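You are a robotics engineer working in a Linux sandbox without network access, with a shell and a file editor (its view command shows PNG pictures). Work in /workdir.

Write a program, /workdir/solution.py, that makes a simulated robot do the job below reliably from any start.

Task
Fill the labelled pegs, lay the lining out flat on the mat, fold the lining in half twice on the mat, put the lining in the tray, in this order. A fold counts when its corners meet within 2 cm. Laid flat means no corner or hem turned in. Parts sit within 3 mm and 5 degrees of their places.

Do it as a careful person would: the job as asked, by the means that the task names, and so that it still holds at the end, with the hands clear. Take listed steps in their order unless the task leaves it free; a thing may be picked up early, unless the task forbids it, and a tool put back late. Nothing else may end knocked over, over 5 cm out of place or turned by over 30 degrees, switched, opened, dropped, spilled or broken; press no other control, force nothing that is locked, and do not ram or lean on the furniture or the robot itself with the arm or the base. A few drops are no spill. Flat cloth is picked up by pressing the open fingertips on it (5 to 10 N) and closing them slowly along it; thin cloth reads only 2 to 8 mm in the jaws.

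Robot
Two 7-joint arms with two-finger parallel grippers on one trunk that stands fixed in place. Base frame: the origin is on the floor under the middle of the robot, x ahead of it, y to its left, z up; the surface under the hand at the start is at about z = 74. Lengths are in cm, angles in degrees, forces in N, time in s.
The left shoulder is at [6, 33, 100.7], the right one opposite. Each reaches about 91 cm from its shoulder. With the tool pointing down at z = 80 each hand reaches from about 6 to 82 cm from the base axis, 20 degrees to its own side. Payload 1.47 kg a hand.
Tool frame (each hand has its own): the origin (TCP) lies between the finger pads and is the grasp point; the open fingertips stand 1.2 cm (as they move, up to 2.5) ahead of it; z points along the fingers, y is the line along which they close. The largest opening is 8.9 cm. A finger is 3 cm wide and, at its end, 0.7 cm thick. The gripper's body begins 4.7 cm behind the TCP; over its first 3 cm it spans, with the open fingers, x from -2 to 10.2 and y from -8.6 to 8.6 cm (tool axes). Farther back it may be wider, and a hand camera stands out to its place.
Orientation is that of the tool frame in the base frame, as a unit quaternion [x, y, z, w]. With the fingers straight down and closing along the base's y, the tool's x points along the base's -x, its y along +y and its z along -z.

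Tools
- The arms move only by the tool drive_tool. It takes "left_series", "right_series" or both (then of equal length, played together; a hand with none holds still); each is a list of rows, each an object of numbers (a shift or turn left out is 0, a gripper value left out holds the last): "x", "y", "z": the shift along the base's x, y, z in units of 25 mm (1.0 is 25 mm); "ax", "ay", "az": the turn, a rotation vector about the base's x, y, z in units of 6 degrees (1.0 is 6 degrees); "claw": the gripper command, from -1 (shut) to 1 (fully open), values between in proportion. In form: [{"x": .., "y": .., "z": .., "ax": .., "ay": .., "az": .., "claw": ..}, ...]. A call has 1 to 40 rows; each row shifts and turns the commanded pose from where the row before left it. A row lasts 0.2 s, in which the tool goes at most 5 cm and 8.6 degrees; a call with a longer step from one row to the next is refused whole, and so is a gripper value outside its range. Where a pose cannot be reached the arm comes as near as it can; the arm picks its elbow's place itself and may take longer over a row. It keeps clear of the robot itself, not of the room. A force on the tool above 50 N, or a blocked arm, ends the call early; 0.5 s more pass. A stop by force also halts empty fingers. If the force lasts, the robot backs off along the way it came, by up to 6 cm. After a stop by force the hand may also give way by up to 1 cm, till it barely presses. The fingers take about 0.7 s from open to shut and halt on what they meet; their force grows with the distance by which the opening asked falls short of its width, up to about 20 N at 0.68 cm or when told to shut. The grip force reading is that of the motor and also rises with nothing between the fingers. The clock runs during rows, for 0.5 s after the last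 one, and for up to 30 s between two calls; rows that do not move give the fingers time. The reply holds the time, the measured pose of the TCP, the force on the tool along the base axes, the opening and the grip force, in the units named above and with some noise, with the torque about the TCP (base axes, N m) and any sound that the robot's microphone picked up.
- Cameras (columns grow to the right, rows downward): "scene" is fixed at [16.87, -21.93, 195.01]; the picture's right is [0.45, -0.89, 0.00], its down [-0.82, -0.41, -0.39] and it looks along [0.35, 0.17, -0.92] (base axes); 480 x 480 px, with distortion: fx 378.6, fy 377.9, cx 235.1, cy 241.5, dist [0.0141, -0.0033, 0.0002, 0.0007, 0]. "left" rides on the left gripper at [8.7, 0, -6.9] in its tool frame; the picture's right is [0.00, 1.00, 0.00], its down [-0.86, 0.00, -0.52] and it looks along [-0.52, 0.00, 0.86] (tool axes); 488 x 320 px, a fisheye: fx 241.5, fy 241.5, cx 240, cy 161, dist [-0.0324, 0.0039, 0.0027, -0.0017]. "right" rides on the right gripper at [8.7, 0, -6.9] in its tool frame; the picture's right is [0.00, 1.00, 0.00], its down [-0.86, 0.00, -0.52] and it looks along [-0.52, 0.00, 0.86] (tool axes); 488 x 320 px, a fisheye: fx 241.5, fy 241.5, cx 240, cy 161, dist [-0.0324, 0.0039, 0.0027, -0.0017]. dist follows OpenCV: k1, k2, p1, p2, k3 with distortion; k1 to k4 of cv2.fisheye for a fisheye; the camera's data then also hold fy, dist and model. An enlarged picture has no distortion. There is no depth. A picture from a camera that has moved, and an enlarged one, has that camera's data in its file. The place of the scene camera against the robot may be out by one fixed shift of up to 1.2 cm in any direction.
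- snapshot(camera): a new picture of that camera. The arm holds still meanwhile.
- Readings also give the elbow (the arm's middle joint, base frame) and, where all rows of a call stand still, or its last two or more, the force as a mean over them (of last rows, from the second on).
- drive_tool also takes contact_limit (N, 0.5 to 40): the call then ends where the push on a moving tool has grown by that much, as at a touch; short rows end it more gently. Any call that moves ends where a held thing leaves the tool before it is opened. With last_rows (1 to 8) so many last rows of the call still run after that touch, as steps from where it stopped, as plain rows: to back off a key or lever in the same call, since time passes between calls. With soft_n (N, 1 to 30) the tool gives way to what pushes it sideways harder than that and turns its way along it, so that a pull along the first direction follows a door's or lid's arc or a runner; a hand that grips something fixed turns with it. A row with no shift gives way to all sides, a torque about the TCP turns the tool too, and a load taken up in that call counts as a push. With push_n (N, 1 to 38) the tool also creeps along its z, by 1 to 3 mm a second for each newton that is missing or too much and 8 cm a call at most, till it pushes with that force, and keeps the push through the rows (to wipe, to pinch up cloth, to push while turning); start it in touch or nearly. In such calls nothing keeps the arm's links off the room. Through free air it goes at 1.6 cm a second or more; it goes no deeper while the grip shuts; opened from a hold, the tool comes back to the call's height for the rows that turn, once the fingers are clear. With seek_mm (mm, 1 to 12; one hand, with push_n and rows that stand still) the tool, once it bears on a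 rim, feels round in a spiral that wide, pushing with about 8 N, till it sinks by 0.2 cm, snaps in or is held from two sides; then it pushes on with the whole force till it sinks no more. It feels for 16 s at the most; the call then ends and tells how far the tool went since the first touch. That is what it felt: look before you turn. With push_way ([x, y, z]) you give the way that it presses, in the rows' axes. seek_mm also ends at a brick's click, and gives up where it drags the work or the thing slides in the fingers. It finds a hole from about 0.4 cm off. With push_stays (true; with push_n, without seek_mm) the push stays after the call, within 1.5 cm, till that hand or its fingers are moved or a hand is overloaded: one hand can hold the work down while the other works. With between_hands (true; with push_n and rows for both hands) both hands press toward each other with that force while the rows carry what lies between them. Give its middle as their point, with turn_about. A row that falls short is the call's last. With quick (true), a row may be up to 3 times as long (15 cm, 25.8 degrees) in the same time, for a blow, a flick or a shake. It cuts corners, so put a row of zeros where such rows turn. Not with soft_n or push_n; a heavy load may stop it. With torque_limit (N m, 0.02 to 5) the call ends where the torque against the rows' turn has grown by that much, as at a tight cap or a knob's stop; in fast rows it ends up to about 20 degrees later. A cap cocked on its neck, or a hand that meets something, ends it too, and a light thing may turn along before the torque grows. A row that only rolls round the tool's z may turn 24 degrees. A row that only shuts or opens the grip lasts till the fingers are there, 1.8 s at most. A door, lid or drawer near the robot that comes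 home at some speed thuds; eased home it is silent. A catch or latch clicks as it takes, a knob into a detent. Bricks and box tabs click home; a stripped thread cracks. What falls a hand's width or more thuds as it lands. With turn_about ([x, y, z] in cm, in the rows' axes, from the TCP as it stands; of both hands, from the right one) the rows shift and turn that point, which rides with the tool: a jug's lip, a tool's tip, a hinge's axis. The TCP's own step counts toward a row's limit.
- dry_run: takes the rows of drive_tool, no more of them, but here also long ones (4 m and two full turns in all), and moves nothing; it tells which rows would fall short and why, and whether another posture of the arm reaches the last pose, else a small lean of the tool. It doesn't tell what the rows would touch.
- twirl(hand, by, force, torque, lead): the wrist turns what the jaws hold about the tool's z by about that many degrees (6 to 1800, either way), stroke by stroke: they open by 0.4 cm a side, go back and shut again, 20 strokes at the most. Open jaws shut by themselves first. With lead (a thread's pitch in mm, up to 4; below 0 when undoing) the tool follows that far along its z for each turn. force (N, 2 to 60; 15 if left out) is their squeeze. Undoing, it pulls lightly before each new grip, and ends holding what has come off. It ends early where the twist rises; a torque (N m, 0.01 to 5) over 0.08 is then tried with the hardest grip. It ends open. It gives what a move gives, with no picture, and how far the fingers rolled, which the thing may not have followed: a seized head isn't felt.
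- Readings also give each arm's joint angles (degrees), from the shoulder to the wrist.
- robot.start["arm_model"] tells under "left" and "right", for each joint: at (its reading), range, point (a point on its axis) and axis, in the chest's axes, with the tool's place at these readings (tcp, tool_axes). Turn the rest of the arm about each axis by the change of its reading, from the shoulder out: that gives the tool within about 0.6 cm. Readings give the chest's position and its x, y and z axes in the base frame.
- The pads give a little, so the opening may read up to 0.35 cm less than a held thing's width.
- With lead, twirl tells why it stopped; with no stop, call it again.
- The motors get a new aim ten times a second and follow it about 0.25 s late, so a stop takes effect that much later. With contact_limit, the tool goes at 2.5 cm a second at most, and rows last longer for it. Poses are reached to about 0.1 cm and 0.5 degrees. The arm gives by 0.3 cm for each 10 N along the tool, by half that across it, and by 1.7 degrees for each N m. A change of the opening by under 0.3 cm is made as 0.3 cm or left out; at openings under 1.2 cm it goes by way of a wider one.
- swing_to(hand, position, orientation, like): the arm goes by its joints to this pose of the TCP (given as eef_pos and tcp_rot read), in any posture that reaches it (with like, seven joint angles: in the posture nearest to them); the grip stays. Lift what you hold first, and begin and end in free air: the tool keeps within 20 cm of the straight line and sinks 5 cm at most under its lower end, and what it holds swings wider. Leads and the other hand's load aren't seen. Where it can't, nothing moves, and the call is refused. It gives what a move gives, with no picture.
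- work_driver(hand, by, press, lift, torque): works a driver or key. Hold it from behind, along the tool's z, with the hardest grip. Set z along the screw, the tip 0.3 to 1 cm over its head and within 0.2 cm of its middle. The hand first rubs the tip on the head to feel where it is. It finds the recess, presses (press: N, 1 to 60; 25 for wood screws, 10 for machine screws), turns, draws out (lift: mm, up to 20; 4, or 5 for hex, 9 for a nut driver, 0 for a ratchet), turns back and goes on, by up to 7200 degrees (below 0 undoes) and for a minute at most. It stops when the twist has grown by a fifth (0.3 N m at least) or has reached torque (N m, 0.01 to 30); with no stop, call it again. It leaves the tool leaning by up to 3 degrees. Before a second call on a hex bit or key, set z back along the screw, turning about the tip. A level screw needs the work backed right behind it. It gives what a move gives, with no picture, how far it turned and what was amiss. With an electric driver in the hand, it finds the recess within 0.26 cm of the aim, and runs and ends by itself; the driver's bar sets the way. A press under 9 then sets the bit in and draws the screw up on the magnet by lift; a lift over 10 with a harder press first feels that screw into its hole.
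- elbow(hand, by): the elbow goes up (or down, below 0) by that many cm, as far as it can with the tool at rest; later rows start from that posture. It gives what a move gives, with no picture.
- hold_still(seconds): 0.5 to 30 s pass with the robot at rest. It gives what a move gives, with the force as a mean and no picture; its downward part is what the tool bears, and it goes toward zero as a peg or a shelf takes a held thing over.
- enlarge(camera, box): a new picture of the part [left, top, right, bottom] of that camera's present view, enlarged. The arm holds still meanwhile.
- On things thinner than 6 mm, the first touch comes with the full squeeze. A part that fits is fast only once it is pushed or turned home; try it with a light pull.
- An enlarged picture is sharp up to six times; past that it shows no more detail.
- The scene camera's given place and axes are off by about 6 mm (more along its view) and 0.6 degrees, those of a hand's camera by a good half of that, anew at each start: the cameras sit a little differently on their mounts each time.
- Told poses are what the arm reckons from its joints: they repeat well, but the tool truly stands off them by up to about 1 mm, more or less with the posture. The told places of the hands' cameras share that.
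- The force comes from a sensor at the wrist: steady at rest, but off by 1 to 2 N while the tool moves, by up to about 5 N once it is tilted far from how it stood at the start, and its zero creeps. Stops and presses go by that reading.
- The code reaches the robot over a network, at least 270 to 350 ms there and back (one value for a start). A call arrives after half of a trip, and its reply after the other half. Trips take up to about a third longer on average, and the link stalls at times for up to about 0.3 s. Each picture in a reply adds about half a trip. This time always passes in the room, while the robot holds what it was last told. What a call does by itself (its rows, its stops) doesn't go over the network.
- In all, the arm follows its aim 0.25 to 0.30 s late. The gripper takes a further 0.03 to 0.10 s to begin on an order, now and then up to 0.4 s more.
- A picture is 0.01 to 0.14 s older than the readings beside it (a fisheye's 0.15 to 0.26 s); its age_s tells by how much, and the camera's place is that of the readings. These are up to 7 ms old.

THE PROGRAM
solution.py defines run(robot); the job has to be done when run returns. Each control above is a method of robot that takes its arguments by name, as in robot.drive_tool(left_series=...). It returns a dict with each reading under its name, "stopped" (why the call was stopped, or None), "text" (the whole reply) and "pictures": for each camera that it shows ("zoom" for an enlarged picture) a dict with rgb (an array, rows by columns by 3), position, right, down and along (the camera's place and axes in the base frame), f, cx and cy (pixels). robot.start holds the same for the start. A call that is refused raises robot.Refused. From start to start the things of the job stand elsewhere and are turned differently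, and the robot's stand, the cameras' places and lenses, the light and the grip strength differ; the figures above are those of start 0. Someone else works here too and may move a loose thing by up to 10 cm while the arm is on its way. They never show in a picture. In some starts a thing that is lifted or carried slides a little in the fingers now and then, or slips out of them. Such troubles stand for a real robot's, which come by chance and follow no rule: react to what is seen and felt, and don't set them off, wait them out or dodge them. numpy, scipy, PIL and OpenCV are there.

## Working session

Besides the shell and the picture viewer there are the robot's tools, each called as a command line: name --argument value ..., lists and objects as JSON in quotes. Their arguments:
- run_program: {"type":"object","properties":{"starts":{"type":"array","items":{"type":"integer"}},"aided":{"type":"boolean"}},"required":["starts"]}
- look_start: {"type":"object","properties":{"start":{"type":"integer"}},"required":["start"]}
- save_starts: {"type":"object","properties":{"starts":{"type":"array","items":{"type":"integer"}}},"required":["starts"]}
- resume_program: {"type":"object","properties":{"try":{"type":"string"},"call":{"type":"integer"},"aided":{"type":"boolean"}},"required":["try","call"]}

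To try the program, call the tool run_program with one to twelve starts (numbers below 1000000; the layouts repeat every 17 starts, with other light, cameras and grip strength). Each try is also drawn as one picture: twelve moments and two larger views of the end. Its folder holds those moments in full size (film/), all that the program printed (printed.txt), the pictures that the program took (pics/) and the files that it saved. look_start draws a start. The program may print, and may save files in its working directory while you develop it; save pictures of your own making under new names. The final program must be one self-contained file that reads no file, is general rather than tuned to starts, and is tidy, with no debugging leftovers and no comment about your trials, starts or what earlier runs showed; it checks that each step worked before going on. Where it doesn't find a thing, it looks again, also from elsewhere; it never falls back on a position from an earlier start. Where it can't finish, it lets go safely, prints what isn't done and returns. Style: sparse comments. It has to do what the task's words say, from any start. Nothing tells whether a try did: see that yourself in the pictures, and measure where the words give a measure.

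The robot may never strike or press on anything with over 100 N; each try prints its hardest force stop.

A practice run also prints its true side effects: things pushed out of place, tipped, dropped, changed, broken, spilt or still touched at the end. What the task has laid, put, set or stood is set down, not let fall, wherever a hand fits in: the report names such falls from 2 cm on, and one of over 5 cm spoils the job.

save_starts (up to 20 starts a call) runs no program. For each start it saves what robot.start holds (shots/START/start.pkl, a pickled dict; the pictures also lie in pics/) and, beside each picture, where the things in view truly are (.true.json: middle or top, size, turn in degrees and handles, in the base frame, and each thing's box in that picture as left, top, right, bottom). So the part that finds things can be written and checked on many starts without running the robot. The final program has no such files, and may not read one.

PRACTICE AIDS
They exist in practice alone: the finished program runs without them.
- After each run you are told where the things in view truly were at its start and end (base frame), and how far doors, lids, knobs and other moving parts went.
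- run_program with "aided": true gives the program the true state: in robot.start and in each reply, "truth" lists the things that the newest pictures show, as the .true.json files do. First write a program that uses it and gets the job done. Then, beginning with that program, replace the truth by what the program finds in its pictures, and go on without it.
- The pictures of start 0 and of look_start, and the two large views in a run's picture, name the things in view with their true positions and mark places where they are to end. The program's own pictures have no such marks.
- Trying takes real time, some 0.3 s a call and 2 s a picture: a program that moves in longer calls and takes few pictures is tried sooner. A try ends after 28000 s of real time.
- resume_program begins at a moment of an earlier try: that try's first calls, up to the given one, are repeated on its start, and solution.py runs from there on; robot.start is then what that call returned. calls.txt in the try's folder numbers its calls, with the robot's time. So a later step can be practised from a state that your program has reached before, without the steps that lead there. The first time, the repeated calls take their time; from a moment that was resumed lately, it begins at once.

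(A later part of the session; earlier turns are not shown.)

View /workdir/tmp/m.png

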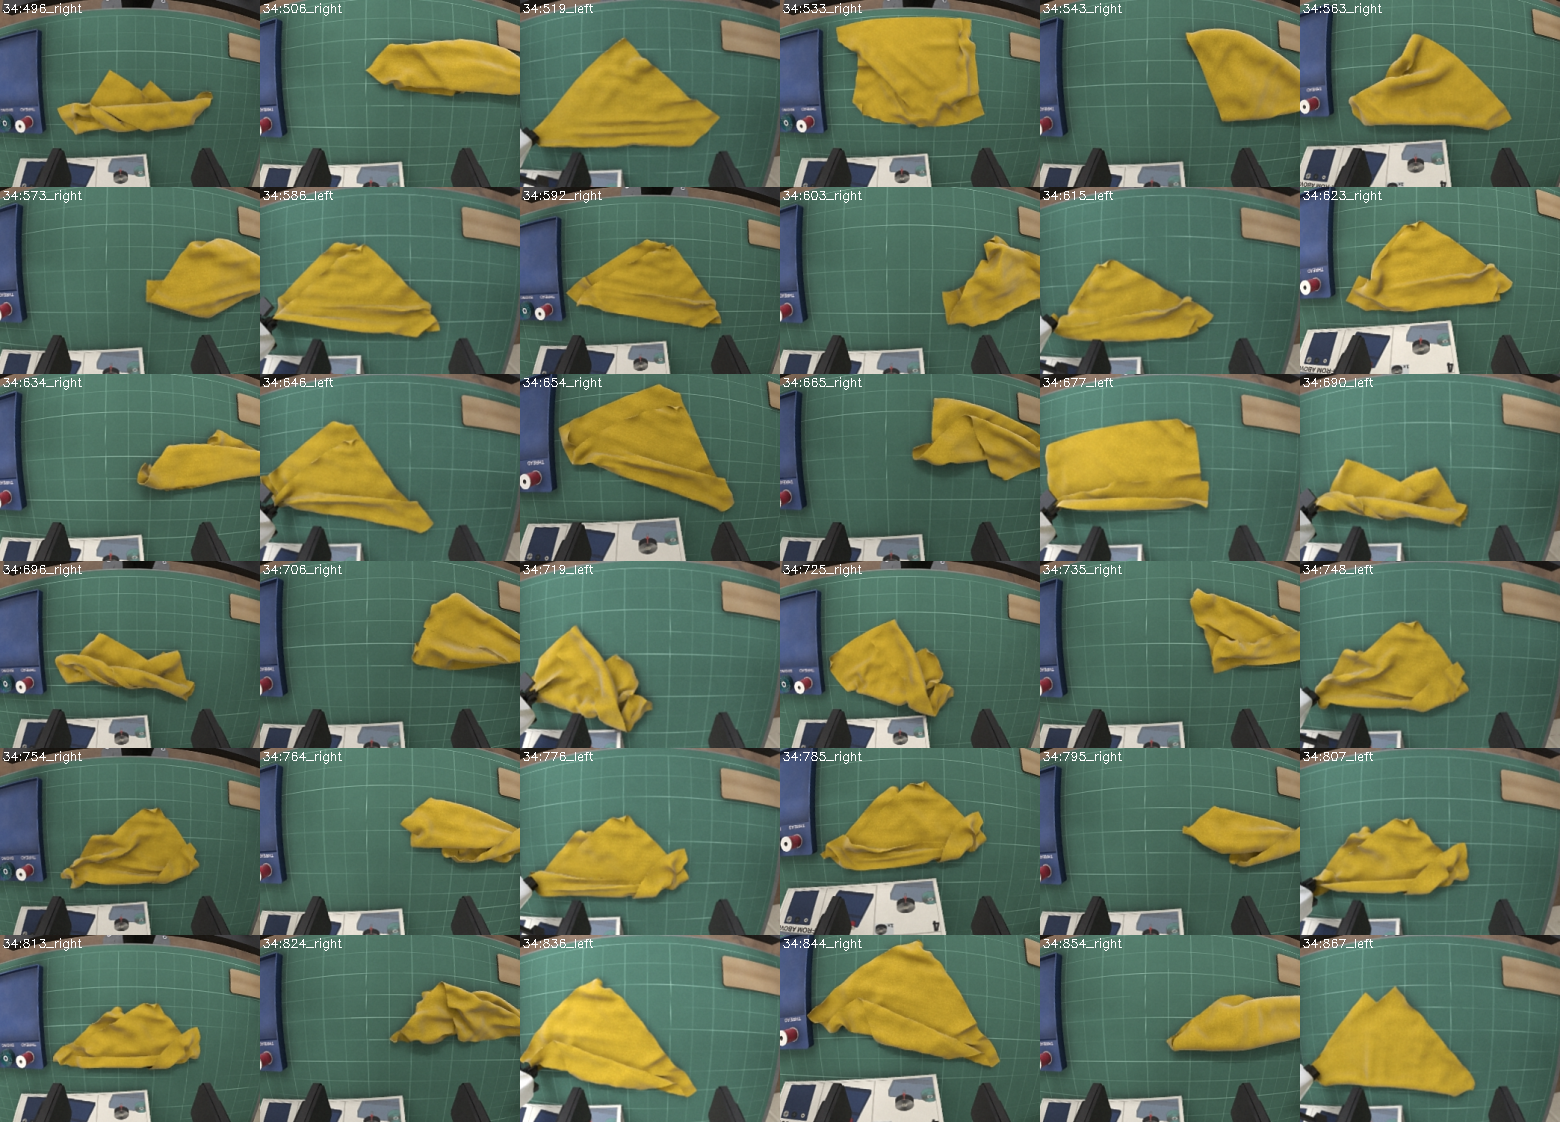

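```bash
cd /workdir; wc -l dev/*.py; cat dev/build.sh
```

```text
    67 dev/base0.py
    29 dev/dbg.py
    19 dev/e1.py
    12 dev/e10.py
    26 dev/e11.py
    41 dev/e12.py
    19 dev/e13.py
    22 dev/e14.py
    21 dev/e15.py
    34 dev/e16.py
    23 dev/e17.py
    31 dev/e18.py
    30 dev/e19.py
    22 dev/e2.py
    28 dev/e20.py
    40 dev/e21.py
    59 dev/e22.py
    16 dev/e23.py
    25 dev/e24.py
    17 dev/e25.py
     7 dev/e26.py
    20 dev/e27.py
    11 dev/e28.py
    18 dev/e29.py
   113 dev/e3.py
    15 dev/e30.py
    12 dev/e31.py
    14 dev/e32.py
    12 dev/e33.py
    13 dev/e34.py
    12 dev/e35.py
    54 dev/e36.py
    19 dev/e37.py
    20 dev/e4.py
    21 dev/e5.py
    28 dev/e6.py
    27 dev/e7.py
    34 dev/e8.py
    39 dev/e9.py
    84 dev/lib3.py
    48 dev/lib5.py
    16 dev/mont.py
    11 dev/mont2.py
    10 dev/off.py
   339 dev/old2_p5.py
   155 dev/old2_p6.py
   158 dev/old_p5.py
    99 dev/old_p6.py
   230 dev/p1_core.py
   103 dev/p2_clothsee.py
   134 dev/p3_partsee.py
   209 dev/p4_pegs.py
   413 dev/p5_spread.py
   138 dev/p6_fold.py
    12 dev/picat.py
    14 dev/steps.py
    22 dev/t1.py
    21 dev/t2.py
    13 dev/t3.py
    40 dev/t4.py
  3339 total
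#!/bin/bash
cd /workdir/dev; cat p1_core.py p2_clothsee.py p3_partsee.py p4_pegs.py p5_spread.py p6_fold.py dbg.py "$@" > ../solution.py; python3 -m py_compile ../solution.py
```

```bash
cd /workdir; cat dev/p1_core.py dev/p2_clothsee.py
```

```text
"""Fill the tray's pegs, lay the lining flat, fold it twice and put it in the tray.

Lengths are in cm and angles in degrees, in the base frame. A hand's pose is
[x, y, z, yaw, lean x, lean y]: the lean is the way in which the fingers tilt from straight down.
"""
import cv2
import numpy as np
from scipy import ndimage, optimize
from scipy.spatial.transform import Rotation

HANDS = ("left", "right")
OTHER = {"left": "right", "right": "left"}
SIDE = {"left": 1.0, "right": -1.0}
SHOULDER = {"left": np.array([6.0, 33.0, 100.7]), "right": np.array([6.0, -33.0, 100.7])}
DOWN = np.diag([-1.0, 1.0, -1.0])
FULL_OPEN = 8.9
TABLE = 74.0


class Failed(Exception):
    """A step that could not be done."""


def heading(angle):
    return np.array([np.cos(np.radians(angle)), np.sin(np.radians(angle))])


def bearing(v):
    return float(np.degrees(np.arctan2(v[1], v[0])))


def wrap(angle, period=360.0):
    return (angle + period / 2) % period - period / 2


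def length(v):
    return float(np.linalg.norm(v))


def unit(v):
    return np.asarray(v, float) / max(length(v), 1e-9)


def left_of(v):
    return np.array([-v[1], v[0]])


def pose(xy, z, yaw=0.0, lean=(0.0, 0.0)):
    return np.array([xy[0], xy[1], z, yaw, lean[0], lean[1]], float)


def raised(p, dz):
    return p + [0, 0, dz, 0, 0, 0]


def axes_of(p):
    tilt = Rotation.from_rotvec([p[5], -p[4], 0.0], degrees=True)
    return (tilt * Rotation.from_euler("z", p[3], degrees=True)).as_matrix() @ DOWN


def middle_yaw(hand, xy):
    """The yaw at which the wrist's last joint is in the middle of its range."""
    return bearing(np.asarray(xy)[:2] - SHOULDER[hand][:2]) + 180.0 * SIDE[hand]


def yaw_choices(hand, xy, yaw, period=180.0, span=170.0):
    mid = middle_yaw(hand, xy)
    base = mid + wrap(yaw - mid, period)
    return [base + k * period for k in range(-4, 5) if abs(base + k * period - mid) <= span]


def spare_reach(hand, p):
    """By how much the arm could stretch farther at this pose."""
    along = axes_of(p)[:, 2]
    v = p[:3] - 24.7 * along - SHOULDER[hand]
    axial = float(v @ along)
    return 64.6 - float(np.hypot(axial, length(v - axial * along) - 7.6))


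def reaches(hand, p, spare=1.0):
    wrist = p[:3] - 24.7 * axes_of(p)[:, 2] - SHOULDER[hand]
    return spare_reach(hand, p) > spare and length(wrist) > 16.5


def gap_to_line(points, start, end):
    share = np.clip((points - start) @ (end - start) / max(length(end - start) ** 2, 1e-9), 0, 1)
    return np.linalg.norm(points - start - np.multiply.outer(share, end - start), axis=-1)


def claw_of(width):
    return float(np.clip(2 * width / FULL_OPEN - 1, -1, 1))


class Arms:
    """The robot's two arms, moved by poses."""

    def __init__(self, robot):
        self.robot = robot
        self.reading = robot.start
        self.holding = {}  # for each hand on a corner, its yaw less the way in which that corner opens
        self.squint = 0.0  # how far to the side the right camera sees what is between the fingers

    def call(self, name, **args):
        reply = getattr(self.robot, name)(**args)
        if "left_eef_pos" in reply:
            self.reading = reply
        return reply

    def at(self, hand):
        place = np.array(self.reading[hand + "_eef_pos"], float)
        axes = Rotation.from_quat(self.reading[hand + "_tcp_rot"]).as_matrix()
        along = axes[:, 2]
        lean = unit(along[:2]) * np.degrees(np.arctan2(length(along[:2]), -along[2]))
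        level = Rotation.from_rotvec([-lean[1], lean[0], 0.0], degrees=True).as_matrix() @ axes @ DOWN
        guess = middle_yaw(hand, place) + SIDE[hand] * self.reading[hand + "_joint angles"][6]
        return pose(place, place[2], guess + wrap(bearing(level[:, 0]) - guess), lean)

    def width(self, hand):
        return float(self.reading[hand + "_grip_width"])

    def force(self, hand):
        return np.array(self.reading.get(hand + "_mean force", self.reading[hand + "_wrist_force"]), float)

    def rows(self, stops, step=4.5, turn=8.0, widths=None):
        """Rows that take the hands through these stops, each a dict of hand and pose."""
        now = {hand: self.at(hand) for stop in stops for hand in stop}
        series = {hand: [] for hand in now}
        for stop in stops:
            spans = {hand: stop.get(hand, now[hand]) - now[hand] for hand in now}
            count = max(max(length(d[:3]) / step, length(d[3:]) / turn) for d in spans.values())
            count = max(1, int(np.ceil(count)))
            for hand, span in spans.items():
                for _ in range(count):
                    after = now[hand] + span / count
                    spin = Rotation.from_matrix(axes_of(after) @ axes_of(now[hand]).T).as_rotvec(degrees=True)
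                    values = np.r_[span[:3] / count / 2.5, spin / 6.0]
                    series[hand].append(dict(zip(("x", "y", "z", "ax", "ay", "az"), map(float, values))))
                    now[hand] = after
        for hand, width in (widths or {}).items():
            series[hand][0]["claw"] = claw_of(width)
        return series

    def play(self, series, **options):
        count = len(next(iter(series.values())))
        for first in range(0, count, 40):
            part = {hand + "_series": rows[first:first + 40] for hand, rows in series.items()}
            reply = self.call("drive_tool", **part, **options)
            if reply["stopped"]:
                break
        return reply

    def go(self, *stops, step=4.5, turn=8.0, widths=None, **options):
        return self.play(self.rows(stops, step, turn, widths), **options)

    def move(self, hand, *poses, width=None, **options):
        return self.go(*({hand: p} for p in poses), widths=None if width is None else {hand: width}, **options)

    def grip(self, widths, count=1, **options):
        """Take the jaws to these widths, evenly over so many rows."""
        series = {hand: [{"claw": claw_of(w)} for w in np.linspace(self.width(hand), width, count + 1)[1:]] + [{}]
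                  for hand, width in widths.items()}
        return self.play(series, **options)

    def snap(self, camera, box=None):
        if box is None:
            picture = dict(self.call("snapshot", camera=camera)["pictures"][camera])
        else:
            picture = dict(self.call("enlarge", camera=camera, box=box)["pictures"]["zoom"])
        picture["image"] = balanced(picture["rgb"])[0]
        return picture

    def lift(self, hands, by, **options):
        return self.go({hand: raised(self.at(hand), by) for hand in hands}, **options)

    def is_at(self, hand, p):
        return length(self.at(hand)[:3] - p[:3]) < 0.6 and length(self.at(hand)[3:] - p[3:]) < 4


# ---------------------------------------------------------------- pictures

def frame_of(picture):
    return np.array([picture["right"], picture["down"], picture["along"]], float)


def project(picture, points):
    """Pixels of points in the base frame."""
    local = (np.asarray(points, float) - picture["position"]) @ frame_of(picture).T
    radius = np.maximum(np.hypot(local[..., 0], local[..., 1]), 1e-9)
    if picture.get("model") == "fisheye":
        angle = np.minimum(np.arctan2(radius, local[..., 2]), 1.5)
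        scale = angle * np.polyval(np.r_[picture["dist"][::-1], 1.0], angle ** 2) / radius
    else:
        scale = 1.0 / np.maximum(local[..., 2], 1e-3)
    return local[..., :2] * scale[..., None] * [picture["f"], picture.get("fy", picture["f"])] + [
        picture["cx"], picture["cy"]]


def rays(picture, pixels):
    """Unit directions in the base frame through these pixels."""
    flat = (np.asarray(pixels, float) - [picture["cx"], picture["cy"]]) / [
        picture["f"], picture.get("fy", picture["f"])]
    radius = np.maximum(np.linalg.norm(flat, axis=-1, keepdims=True), 1e-9)
    angle = np.arctan(radius)
    if picture.get("model") == "fisheye":
        angle = radius
        for _ in range(8):
            angle = radius / np.polyval(np.r_[picture["dist"][::-1], 1.0], angle ** 2)
    return np.concatenate([flat / radius * np.sin(angle), np.cos(angle)], -1) @ frame_of(picture)


def on_level(picture, pixels, z):
    way = rays(picture, pixels)
    return picture["position"] + way * (z - picture["position"][2]) / np.minimum(way[..., 2:], -1e-3)


MAT_COLOUR = np.array([72.0, 105.0, 91.0])


def balanced(rgb, gain=None):
    """The picture with each channel scaled so that the green mat has its usual colour, and that scale."""
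    image = rgb.astype(np.float32)
    if gain is None:
        hsv = cv2.cvtColor(image / 255, cv2.COLOR_RGB2HSV)
        mat = (hsv[..., 0] > 85) & (hsv[..., 0] < 200) & (hsv[..., 1] > 0.15) & (hsv[..., 2] > 0.15)
        gain = MAT_COLOUR / np.median(image[mat], axis=0) if mat.mean() > 0.02 else np.ones(3)
    return image * np.asarray(gain, np.float32), gain


def hsv_of(image):
    return cv2.cvtColor(np.maximum(image, 0).astype(np.float32) / 255, cv2.COLOR_RGB2HSV).transpose(2, 0, 1)


# ---------------------------------------------------------------- seeing the lining

SPACING = 0.2
SQUARE = np.array([[-1, -1], [1, -1], [1, 1], [-1, 1]])


def clear_of_gripper(picture):
    """The part of a hand camera's picture that the open gripper and the lens's rim leave free."""
    rows, cols = np.mgrid[:picture["rgb"].shape[0], :picture["rgb"].shape[1]]
    if picture.get("model") != "fisheye":
        return rows >= 0
    inside = (np.hypot(cols - 243.5, rows - 160) < 236) & (rows > 0)
    return inside & ((rows < 192) | ((abs(cols - 243.5) < 72) & (rows < 290)))


def lining_mask(image):
    hue, sat, val = hsv_of(cv2.GaussianBlur(image, (0, 0), 0.7))
    yellow = (hue > 36) & (hue < 75) & (val > 0.05)
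    sure = cv2.morphologyEx((yellow & (sat > 0.56) & (val > 0.16)).astype(np.uint8), cv2.MORPH_OPEN, np.ones((3, 3)))
    likely = yellow & (sat > 0.30) & ((hue > 41) | (sat > 0.5))
    labels, _ = ndimage.label(likely)
    counts = np.bincount(labels[sure > 0], minlength=2)
    counts[0] = 0
    if counts.max() < 40:
        return np.zeros(image.shape[:2], bool)
    mask = cv2.morphologyEx((labels == counts.argmax()).astype(np.uint8), cv2.MORPH_CLOSE, np.ones((3, 3)))
    return ndimage.binary_fill_holes(mask)


def resampled(ring):
    ring = np.vstack([ring, ring[:1]])
    run = np.r_[0, np.cumsum(np.linalg.norm(np.diff(ring, axis=0), axis=1))]
    marks = np.arange(0, run[-1], SPACING)
    return np.stack([np.interp(marks, run, ring[:, k]) for k in (0, 1)], 1)


class Outline:
    """The lining's outline in one picture, on the level of the table, counter-clockwise."""

    def __init__(self, picture):
        self.picture = picture
        self.mask = lining_mask(picture["image"])
        if not self.mask.any():
            raise Failed("the lining is not in view")
        fine = cv2.resize(cv2.GaussianBlur(self.mask.astype(np.float32), (0, 0), 0.6), None, fx=3, fy=3) > 0.5
        ring = max(cv2.findContours(fine.astype(np.uint8), cv2.RETR_EXTERNAL, cv2.CHAIN_APPROX_NONE)[0], key=len)
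        self.pixels = ndimage.gaussian_filter1d((ring[:, 0] - 1) / 3.0, 1.5, axis=0, mode="wrap")
        points = np.clip(on_level(picture, self.pixels, TABLE + 0.2)[:, :2], -150, 200)
        if cv2.contourArea(points.astype(np.float32), oriented=True) < 0:
            points = points[::-1]
        self.points = resampled(points)
        free = ndimage.binary_erosion(clear_of_gripper(picture), iterations=2)
        spots = self.pixel_of(self.points)
        self.seen = free[spots[:, 1], spots[:, 0]]
        moments = cv2.moments(self.points.astype(np.float32))
        self.area = moments["m00"]
        self.middle = np.array([moments["m10"], moments["m01"]]) / max(self.area, 1e-6)
        self.axes = heading(wrap(box_round(self.points)[1], 90) + np.array([0, 90])).T

    def pixel_of(self, points):
        spots = project(self.picture, np.c_[points, np.full(len(points), TABLE + 0.2)])
        return np.clip(np.round(spots), 0, np.array(self.mask.shape[::-1]) - 1).astype(int)

    def stretch(self, index, start, end):
        """The outline's points from so many cm after this point to so many."""
        steps = np.arange(round(start / SPACING), round(end / SPACING) + 1)
        return self.points[(index + steps) % len(self.points)]

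    def corners(self):
        """Pointed places: dicts of tip, inward direction, opening angle and how crooked their sides are."""
        shift = round(2.0 / SPACING)
        ahead = np.roll(self.points, -shift, 0) - self.points
        behind = self.points - np.roll(self.points, shift, 0)
        turn = np.degrees(np.arctan2(behind[:, 0] * ahead[:, 1] - behind[:, 1] * ahead[:, 0], (ahead * behind).sum(1)))
        peaks = (turn == ndimage.maximum_filter1d(turn, 2 * shift + 1, mode="wrap")) & (turn > 28) & self.seen
        return [self.corner(index, 0.8, 3.5) for index in np.flatnonzero(peaks)]

    def corner(self, index, start, end):
        """The corner at this point, from lines through the outline so many cm to either side of it."""
        tip, lines, crooked = self.points[index], [], 0.0
        for part in (self.stretch(index, start, end), self.stretch(index, -end, -start)):
            mean = part.mean(0)
            way = np.linalg.svd(part - mean, full_matrices=False)[2][0]
            lines.append((mean, way if way @ (mean - tip) > 0 else -way))
            crooked = max(crooked, float(np.std((part - mean) @ left_of(way))))
        (a, u), (b, v) = lines
        meet = a + u * np.linalg.lstsq(np.c_[u, -v], b - a, rcond=None)[0][0]
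        return dict(tip=meet if length(meet - tip) < 0.6 else tip, inward=unit(u + v), sides=(u, v), crooked=crooked,
                    angle=float(np.degrees(np.arccos(np.clip(u @ v, -1, 1)))),
                    blunt=np.linalg.norm(self.points - meet, axis=1).min(),
                    runs=(self.straight(index, 1, a, u), self.straight(index, -1, b, v)))

    def outermost(self):
        """The indices of the four outermost points, counter-clockwise from the near right one."""
        return (self.points @ (SQUARE @ self.axes).T).argmax(0)

    def straight(self, index, sense, point, way):
        """For how many cm the outline follows this line."""
        part = self.stretch(index, 0, 12) if sense > 0 else self.stretch(index, -12, 0)[::-1]
        off = abs((part - point) @ left_of(way))[4:] > 0.3 + 0.02 * np.arange(len(part) - 4) * SPACING
        return (4 + (off.argmax() if off.any() else len(off))) * SPACING
```

```bash
cd /workdir; cat dev/p5_spread.py
```

```text
# ---------------------------------------------------------------- handling the lining

LONG, SHORT = 39.6, 32.4
TOUCH, BRINK = TABLE + 2.4, 21.5
TENT, ALONG, INSIDE = 4.2, 4.3, 1.6
TIP = 2.3
ROUNDS = 22


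def find_board(arms, edge=np.inf):
    """The middle of the board's right end, and the way to its left end, which may overhang the table's edge."""
    for view in (REST["left"], pose([40, 38], 104, 20, [-16, 0])):
        picture = look_from(arms, "left", view)
        plan = Plan(picture, under(picture), 26, TABLE + 0.8, 0.2)
        plan.near &= (plan.grid[..., 0] > 23) & (plan.grid[..., 1] < edge - 1.5)
        for points in plan.blobs("wood", 90):
            middle, yaw, long, short = box_round(points)
            yaw = 90 + wrap(yaw - 90, 180)
            if long < 27 and (long > 21 or points[:, 1].max() > edge - 2) and abs(short - 7.5) < 1.5:
                return middle - long / 2 * heading(yaw), yaw
    raise Failed("the board is not in view")


def slide_board(arms, board, goal):
    """Take the board by its long edges and slide it to this place of its right end and this yaw."""
    grasp, release = (pose(end + 8 * heading(yaw), TABLE + 1.75, yaw) for end, yaw in (board, goal))
    arms.move("left", raised(grasp, 8), raised(grasp, 2), width=FULL_OPEN)
    arms.move("left", grasp, step=0.5, contact_limit=4)
    if arms.at("left")[2] < grasp[2] + 0.45:
        arms.grip({"left": 6.8}, 3)
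        arms.move("left", raised(release, 0.2), step=1.5)
        arms.grip({"left": FULL_OPEN}, 2)
    arms.lift(["left"], 9)


def move_board(arms, goal, edge=np.inf):
    for _ in range(4):
        board = find_board(arms, edge)
        log('board', board, goal)
        if length(board[0] - goal[0]) < 2 and abs(board[1] - goal[1]) < 10:
            return
        slide_board(arms, board, goal)
    raise Failed("the board does not slide to its place")


def in_reach(hand, p):
    """This pose, with the fingers leaning outwards as far as the reach calls for."""
    way = unit(p[:2] - SHOULDER[hand][:2])
    leans = (p + np.r_[0, 0, 0, 0, angle * way] for angle in range(0, 50, 5))
    return next((q for q in leans if spare_reach(hand, q) > 2.5), p)


def tips_at(xy, z, way, lean, side=1):
    """The pose with the fingertips at this point, closing along `way` and leaning along it."""
    p = pose(xy, z, bearing(way) + 90 * side, lean * way)
    p[:3] -= TIP * axes_of(p)[:, 2]
    return p


def parked(arms, busy):
    return {hand: REST[hand] for hand in HANDS if hand not in busy and hand not in arms.holding}


def look_down(arms, hand, xy, z, turned=False):
    """A picture from a camera straight over this place, with the hand as usual or turned half round."""
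    mid = middle_yaw(hand, xy)
    yaw = 180.0 * SIDE[hand] if turned else float(np.clip(360 * round(mid / 360), mid - 168, mid + 168))
    view = pose(xy + 6.5 * heading(yaw), z, yaw, -16 * heading(yaw))
    arms.go({hand: view, **parked(arms, [hand])}, widths={hand: FULL_OPEN})
    return arms.snap(hand)


def see(arms, hand, xy, z=112):
    return Outline(look_down(arms, hand, xy, z))


def closer(arms, hand, outline):
    """The same outline from an enlarged picture, if that holds all of it."""
    if not outline.seen.all():
        return outline
    low, high = outline.pixels.min(0) - 14, outline.pixels.max(0) + 14
    sharper = Outline(arms.snap(hand, [int(v) for v in np.clip(np.r_[low, high], 0, [487, 319, 487, 319])]))
    return sharper if sharper.seen.all() else outline


def survey(arms, home):
    hand, outline = "right", see(arms, "right", home)
    if outline.middle[1] > home[1] + 14 or not outline.seen.all():
        xy = np.clip(outline.middle, [36, -20], [52, 36])
        hand = "left" if xy[1] > 0 else "right"
        outline = see(arms, hand, xy, 104 if xy[0] > 44 else 112)
    return closer(arms, hand, outline)


def claw_rows(start, end, count, shift=(0, 0)):
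    return [dict(claw=claw_of(width), x=shift[0] / count / 2.5, y=shift[1] / count / 2.5)
            for width in np.linspace(start, end, count + 1)[1:]]


def land(arms, spots, width):
    """Bring the fingertips to just over these spots."""
    high = {hand: in_reach(hand, raised(spot, np.clip(arms.at(hand)[2] - spot[2], 3, 14))) for hand, spot in spots.items()}
    if any(not arms.is_at(hand, rest) for hand, rest in parked(arms, spots).items()):
        arms.go(parked(arms, spots))
    arms.go(high, {hand: raised(spot, 2.5) for hand, spot in spots.items()}, widths=dict.fromkeys(spots, width))
    if not all(arms.is_at(hand, raised(spot, 2.5)) for hand, spot in spots.items()):
        raise Failed("the lining is out of reach")
    arms.go({hand: raised(spot, 0.5) for hand, spot in spots.items()}, step=0.5, contact_limit=8)


def check_hold(arms):
    if any(arms.width(hand) < 0.08 for hand in arms.holding):
        raise Failed("the lining is not in the fingers")


def pinch(arms, spots, push=8, width=TENT):
    """Raise a pleat under each hand; the hands close in as far as the pleats shorten the lining between them."""
    land(arms, spots, width)
    series = {}
    for hand, spot in spots.items():
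        jaws, towards = heading(spot[3] + 90), unit(spots.get(OTHER[hand], spot)[:2] - spot[:2])
        series[hand] = [{}] * 3 + claw_rows(width, 0, 5, (jaws @ towards) * jaws * width / 2) + [{}]
    arms.play(series, push_n=push)
    arms.lift(spots, 3, step=1.5)
    rep(arms, 'pinched', spots)
    check_hold(arms)


def unpinch(arms, outward, lean=0.0):
    """Lay the short ends outwards, then open the fingers on the mat, which pulls the pleats out."""
    stops, series = [{}, {}, {}], {}
    for hand, out in outward.items():
        here = arms.at(hand)
        for stop, (back, z, tilt) in zip(stops, [(0, 5, lean), (3, 0.9, lean), (2.5, 0.6, 0)]):
            stop[hand] = pose(here[:2] - back * out, TOUCH + z, here[3], tilt * out)
        series[hand] = [{}] * 4 + claw_rows(0.3, TENT + 0.4, 7, 4.8 * out) + [{}]
        del arms.holding[hand]
    arms.go(*stops, step=1.2)
    rep(arms, 'touched', outward)
    arms.play(series, push_n=5)
    arms.lift(outward, 7)
    rep(arms, 'released', [])


def tip_ways(arms, hands):
    """For each of these hands, the way along its jaws on which the tip of its corner lies."""
    jaws = {hand: heading(arms.at(hand)[3] + 90) for hand in hands}
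    return {hand: -way * np.sign(way @ heading(arms.at(hand)[3] - arms.holding[hand])) for hand, way in jaws.items()}


def bear(arms, *stops, step=3.0):
    """Move hands that hold the lining."""
    stops = [{hand: in_reach(hand, p) for hand, p in stop.items()} for stop in stops]
    arms.go(*stops, step=step)
    check_hold(arms)
    if any(length(arms.at(hand)[:3] - p[:3]) > 3 for hand, p in stops[-1].items()):
        raise Failed("the lining cannot be carried there")


def put_down(arms, home):
    """Lower whatever part of the lining the hands hold to the mat and let go of it."""
    hands = list(arms.holding)
    arms.holding.clear()
    if hands:
        low = {hand: pose(np.clip(arms.at(hand)[:2], home - [12, 17], home + [12, 42]), TOUCH + 3, arms.at(hand)[3])
               for hand in hands}
        arms.go(low, step=3)
        arms.grip(dict.fromkeys(hands, TENT))
    arms.go({hand: raised(arms.at(hand), max(0.0, 90 - arms.at(hand)[2])) for hand in HANDS})


# ---------------------------------------------------------------- laying the lining flat

def at_corner(arms, hand, corner, towards, facing):
    """The pose that pinches one hem near the corner, such that the hand can turn the corner to `facing`."""
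    u, v = sorted(corner["sides"], key=lambda side: -side @ towards)
    xy = corner["tip"] + ALONG * u + INSIDE * unit(v - (v @ u) * u)
    turn = wrap(facing - bearing(corner["inward"]))
    yaw = min(yaw_choices(hand, xy, bearing(u) + 90, span=186), key=lambda y: abs(y + turn - 80 * SIDE[hand]))
    yaw = float(np.clip(yaw, middle_yaw(hand, xy) - 172, middle_yaw(hand, xy) + 172))
    arms.holding[hand] = yaw + turn - facing
    return pose(xy, TOUCH, yaw)


def flaw(corner):
    """How unlike a plain, flat corner of the lining this one is."""
    runs = min(max(corner["runs"]), 7) + min(*corner["runs"], 5)
    return abs(corner["angle"] - 88) + 100 * corner["crooked"] + 4 * (12 - runs)


def better_side(corner, outline):
    """The corner's straighter side, or the one that seems the longer where both are straight."""
    if min(corner["runs"]) < 9:
        return corner["sides"][int(np.argmax(corner["runs"]))]
    return max(corner["sides"], key=lambda side: ((outline.points - corner["tip"]) @ side).max())


def free_corners(arms, hand, outline):
    """The corners that this hand can get at, clear of the table's edge, the leaflet and the other hand."""
    found = []
    for corner in outline.corners():
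        xy = corner["tip"] + 3 * corner["inward"]
        if (xy[0] > 24 and (xy[0] < FAR_LIMIT - 2 or xy[1] > 27) and reaches(hand, pose(xy, TOUCH + 3), 2)
                and length(xy - arms.at(OTHER[hand])[:2]) > 20 * (OTHER[hand] in arms.holding)):
            found.append(corner)
    if not found:
        raise Failed("no corner of the lining is in reach")
    return found


def abreast(arms, middle, gap, z, splay=0):
    """The hands side by side; the held corners face each other, turned away from the robot by `splay`."""
    return {hand: pose(middle + [0, SIDE[hand] * gap / 2], z, arms.holding[hand] - SIDE[hand] * (90 - splay))
            for hand in HANDS}


def tauten(arms, middle, z, splay=0):
    """Lift the lining, draw the hands apart until it is taut and return their distance."""
    gap = length(arms.at("left")[:3] - arms.at("right")[:3]) - 1.5
    bear(arms, {hand: raised(arms.at(hand), 6) for hand in HANDS}, abreast(arms, middle, gap, z, splay))
    apart = abreast(arms, middle, 50, z, splay)
    arms.go({hand: np.r_[apart[hand][:4], arms.at(hand)[4:]] for hand in HANDS}, step=0.5, contact_limit=3)
    check_hold(arms)
    rep(arms, 'taut')
    return length(arms.at("left")[:3] - arms.at("right")[:3]) - 0.5


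def lay_by_hem(arms, home, gap):
    """Let the lining hang from the hem between the hands, draw it out towards the robot and let go."""
    top = TOUCH + SHORT - INSIDE

    def stop(x, z):
        return abreast(arms, home + [x, 0], gap, z, 45)

    bear(arms, stop(15, top + 2))
    bear(arms, stop(13, top - 1), stop(1, (top + TOUCH) / 2), stop(-9, TOUCH + 6), stop(-12, TOUCH + 5), step=2.5)
    unpinch(arms, tip_ways(arms, HANDS))


def trail(arms, home):
    """Let the lining hang from the left hand and lay it down as a rope."""
    here, yaw = arms.at("left"), arms.holding["left"] - 90
    bear(arms, {"left": pose(here[:2] * 0.6 + [17, 10], 106, here[3] * 0.6 + yaw * 0.4)},
         {"left": pose([43, 12], 127, yaw, [12, -8])}, {"left": pose(home + [2, -10], 126, yaw, [18, -28])}, step=4)
    bear(arms, {"left": pose(home + [3, 18], 103, yaw, [5, -5])}, {"left": pose(home + [3, 42], 82, yaw)}, step=3.5)


def open_out(arms, home, outline):
    """From any state: the rope's tail is a corner, and the stretched diagonal lays the next corner bare."""
    corner = min(free_corners(arms, "left", outline), key=lambda c: flaw(c) + c["tip"][0] / 3)
    log('corner', short(corner), round(flaw(corner)))
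    pinch(arms, {"left": at_corner(arms, "left", corner, better_side(corner, outline), -90)})
    trail(arms, home)
    rep(arms, 'trailed', ['left'])
    held, outline = arms.at("left")[:2], see(arms, "right", home + [2, 2], 104)
    corner = max(free_corners(arms, "right", outline), key=lambda c: length(c["tip"] - held) - flaw(c) / 8)
    log('tail', short(corner), round(flaw(corner)))
    pinch(arms, {"right": at_corner(arms, "right", corner, corner["sides"][int(np.argmax(corner["runs"]))], 90)})
    gap = tauten(arms, home + [-10, 6], 104)
    for _ in range(2):
        log('gap', round(gap, 1))
        middle = home + [0, gap / 2 - 16]
        bear(arms, abreast(arms, middle + [-12, 0], gap, 104), abreast(arms, middle + [9, 0], gap, 82),
             abreast(arms, middle + [13, 0], gap, TOUCH + 4), step=2.5)
        unpinch(arms, tip_ways(arms, ["left"]))
        held = arms.at("right")[:2]
        corners = free_corners(arms, "left", see(arms, "left", home + [0, 12], 104))
        for c in corners: log('  ', short(c), round(flaw(c)), round(length(c['tip'] - held), 1))
        rep(arms, 'triangle', [])
        corners = [c for c in corners if 31 < length(c["tip"] - held) < 39.5 and c["tip"][0] < held[0] - 10]
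        if not corners:
            unpinch(arms, tip_ways(arms, ["right"]))
            raise Failed("no long hem lies bare")
        corner = min(corners, key=lambda c: c["tip"][0] + flaw(c) / 2)
        pinch(arms, {"left": at_corner(arms, "left", corner, held - corner["tip"], -45)})
        gap = tauten(arms, home + [4, 2], 104, 45)
        if gap < LONG - 3:
            break
    log('hem gap', round(gap, 1))
    lay_by_hem(arms, home, gap)


def comb(arms, home, right, left):
    """Take the lining by a pleat along the far hem between these corners and draw it up over the table's edge."""
    along = unit(left - right)
    inward = 4.9 * left_of(along)
    arms.holding = dict.fromkeys(HANDS, 0)
    pinch(arms, {"left": pose(left - 4 * along + inward, TOUCH, bearing(along) + 180),
                 "right": pose(right + 4 * along + inward, TOUCH, bearing(along) - 180)})
    gap = length(arms.at("left")[:2] - arms.at("right")[:2])

    def stop(x, z):
        return {hand: pose([x, home[1] + SIDE[hand] * gap / 2], z, 90 + 180 * SIDE[hand]) for hand in HANDS}

    bear(arms, {hand: raised(arms.at(hand), 12) for hand in HANDS}, stop(36, 106), stop(BRINK - 2.5, 106))
    rep(arms, 'hang')
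    bear(arms, stop(BRINK - 2.5, 90))
    rep(arms, 'low')
    bear(arms, stop(28, 86), stop(40, 83), stop(home[0] + SHORT / 2 - 7, TOUCH + 5), step=2)
    rep(arms, 'drawn')
    unpinch(arms, dict.fromkeys(HANDS, heading(0)), 25)


def sides_of(corners):
    return np.linalg.norm(corners - np.roll(corners, -1, 0), axis=1)


class Sheet:
    """How a spread lining differs from a flat one. Its corners run counter-clockwise from the near right one."""

    def __init__(self, outline):
        self.outline = outline
        indices = outline.outermost()
        corners = [outline.corner(index, 2.6, 7) for index in indices]
        self.points = outline.points[indices]
        self.plain = np.array([c["blunt"] < 0.75 and abs(c["angle"] - 90) < 9 and c["crooked"] < 0.15 for c in corners])
        boxed = [(outline.stretch(index, -12, 12) @ outline.axes.T * signs).max(0) * signs @ outline.axes
                 for index, signs in zip(indices, SQUARE)]
        self.tips = np.where(self.plain[:, None], [corner["tip"] for corner in corners], boxed)
        shares = sides_of(self.tips) / [SHORT, LONG, SHORT, LONG]
        scale = np.clip(shares.max(), 0.98, 1.02)
        self.lack = (1 - shares / scale) * [SHORT, LONG, SHORT, LONG]
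        self.share = outline.area / (LONG * SHORT * scale ** 2)
        skew = length(self.tips[2] - self.tips[0]) - length(self.tips[3] - self.tips[1])
        self.full = self.lack.max() < 1 and self.share > 0.965 and abs(skew) < 2
        hem = self.tips[2] - self.tips[1]
        marks = self.tips[1] + np.linspace(0.15, 0.85, 8)[:, None] * hem
        crooked = np.linalg.norm(outline.points - marks[:, None], axis=2).min(1).max()
        self.spread = self.share > 0.68 and crooked < 2 and length(hem) > SHORT + 1 and abs(bearing(hem) - 90) < 25
        log('  share', round(self.share, 3), 'lack', self.lack, 'skew', round(skew, 1), 'hem', round(crooked, 1), 'spread' * int(self.spread),
            [f"{'+' if p else '-'}{c['blunt']:.1f}/{c['angle']:.0f}/{c['crooked']:.2f}" for c, p in zip(corners, self.plain)])


def stretch(arms, home, sheet):
    """Press on the two corners that lie too close together by the most, and draw them to their places."""
    corners, wanted = sheet.tips, home + SQUARE * [SHORT / 2, LONG / 2]
    pair = max([(2, 0), (3, 1), (2, 1), (3, 0)],
               key=lambda p: length(wanted[p[0]] - wanted[p[1]]) - length(corners[p[0]] - corners[p[1]]))
    spots, series = {}, {}
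    for hand, k, other in zip(HANDS, pair, pair[::-1]):
        inward = 2.2 * unit(corners[3 - k] - corners[k]) + 1.1 * unit(corners[k ^ 1] - corners[k])
        spots[hand] = pose(sheet.points[k] + inward, TOUCH, 90 * SIDE[hand])
        x, y = wanted[k] - corners[k] + 0.5 * unit(wanted[k] - wanted[other])
        series[hand] = [{}] * 7 + [dict(x=x / 2.5 / 12, y=y / 2.5 / 12)] * 12
    log('pair', pair)
    land(arms, spots, 0)
    arms.play(series, push_n=4)
    rep(arms, 'stretched')
    arms.lift(HANDS, 6)


def brush(arms, sheet, k):
    """Brush outwards just over this corner, which opens a flap, while the other hand holds the lining down."""
    hand, tip, way = "right" if k < 2 else "left", sheet.tips[k], unit(SQUARE[k] @ sheet.outline.axes)
    depth = np.linalg.norm(sheet.outline.points - tip, axis=1).min()
    yaw = min(yaw_choices(hand, tip, bearing(way) + 90, span=176), key=lambda y: abs(tip[0] - 9 * heading(y)[0] - 40))

    def stop(back):
        p = tips_at(tip - back * way, TABLE, way, 10)
        return np.r_[p[:3], yaw, p[4:]]

    anchor = tip - 33 * way
    land(arms, {hand: stop(2 * depth + 3),
                OTHER[hand]: pose(anchor, TOUCH, min(yaw_choices(OTHER[hand], anchor, yaw), key=abs))}, 0)
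    arms.play({OTHER[hand]: [{}] * 8}, push_n=4, push_stays=True)
    arms.move(hand, raised(stop(0.3), 0.45), step=0.6)
    rep(arms, 'brushed')
    arms.lift(HANDS, 6)


def remedy(sheet, done):
    """The next step for a spread lining, given the steps that were done since it was opened out."""
    since_comb = done[len(done) - done[::-1].index("comb"):] if "comb" in done else None
    near_plain, far_plain = sheet.plain[[0, 3]].all(), sheet.plain[[1, 2]].all()
    if since_comb is None and not (near_plain and sheet.lack[[0, 2]].max() < 1.5):
        return "comb"
    recent = done if since_comb is None else since_comb
    if not sheet.full and recent.count("stretch") < 2 + 2 * sheet.plain.all():
        return "stretch"
    for k in np.flatnonzero(~sheet.plain):
        if k not in recent:
            return k
    if done.count("comb") < 2 and far_plain or since_comb is None:
        return "comb"
    return "open"


def lay_flat(arms, home):
    done = []
    for _ in range(ROUNDS):
        try:
            outline = survey(arms, home)
            rep(arms, 'LOOK', [])
            sheet = Sheet(outline)
            if sheet.full and sheet.plain.all():
                return
            step = remedy(sheet, done) if sheet.spread else "open"
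            log('STEP', step)
            done = [] if step == "open" else done + [step]
            if step == "open":
                open_out(arms, home, outline)
            elif step == "comb":
                comb(arms, home, *sheet.tips[1:3])
            elif step == "stretch":
                stretch(arms, home, sheet)
            else:
                brush(arms, sheet, step)
        except Failed as trouble:
            log('TROUBLE', trouble)
            put_down(arms, home)
    raise Failed("the lining does not lie flat")
```

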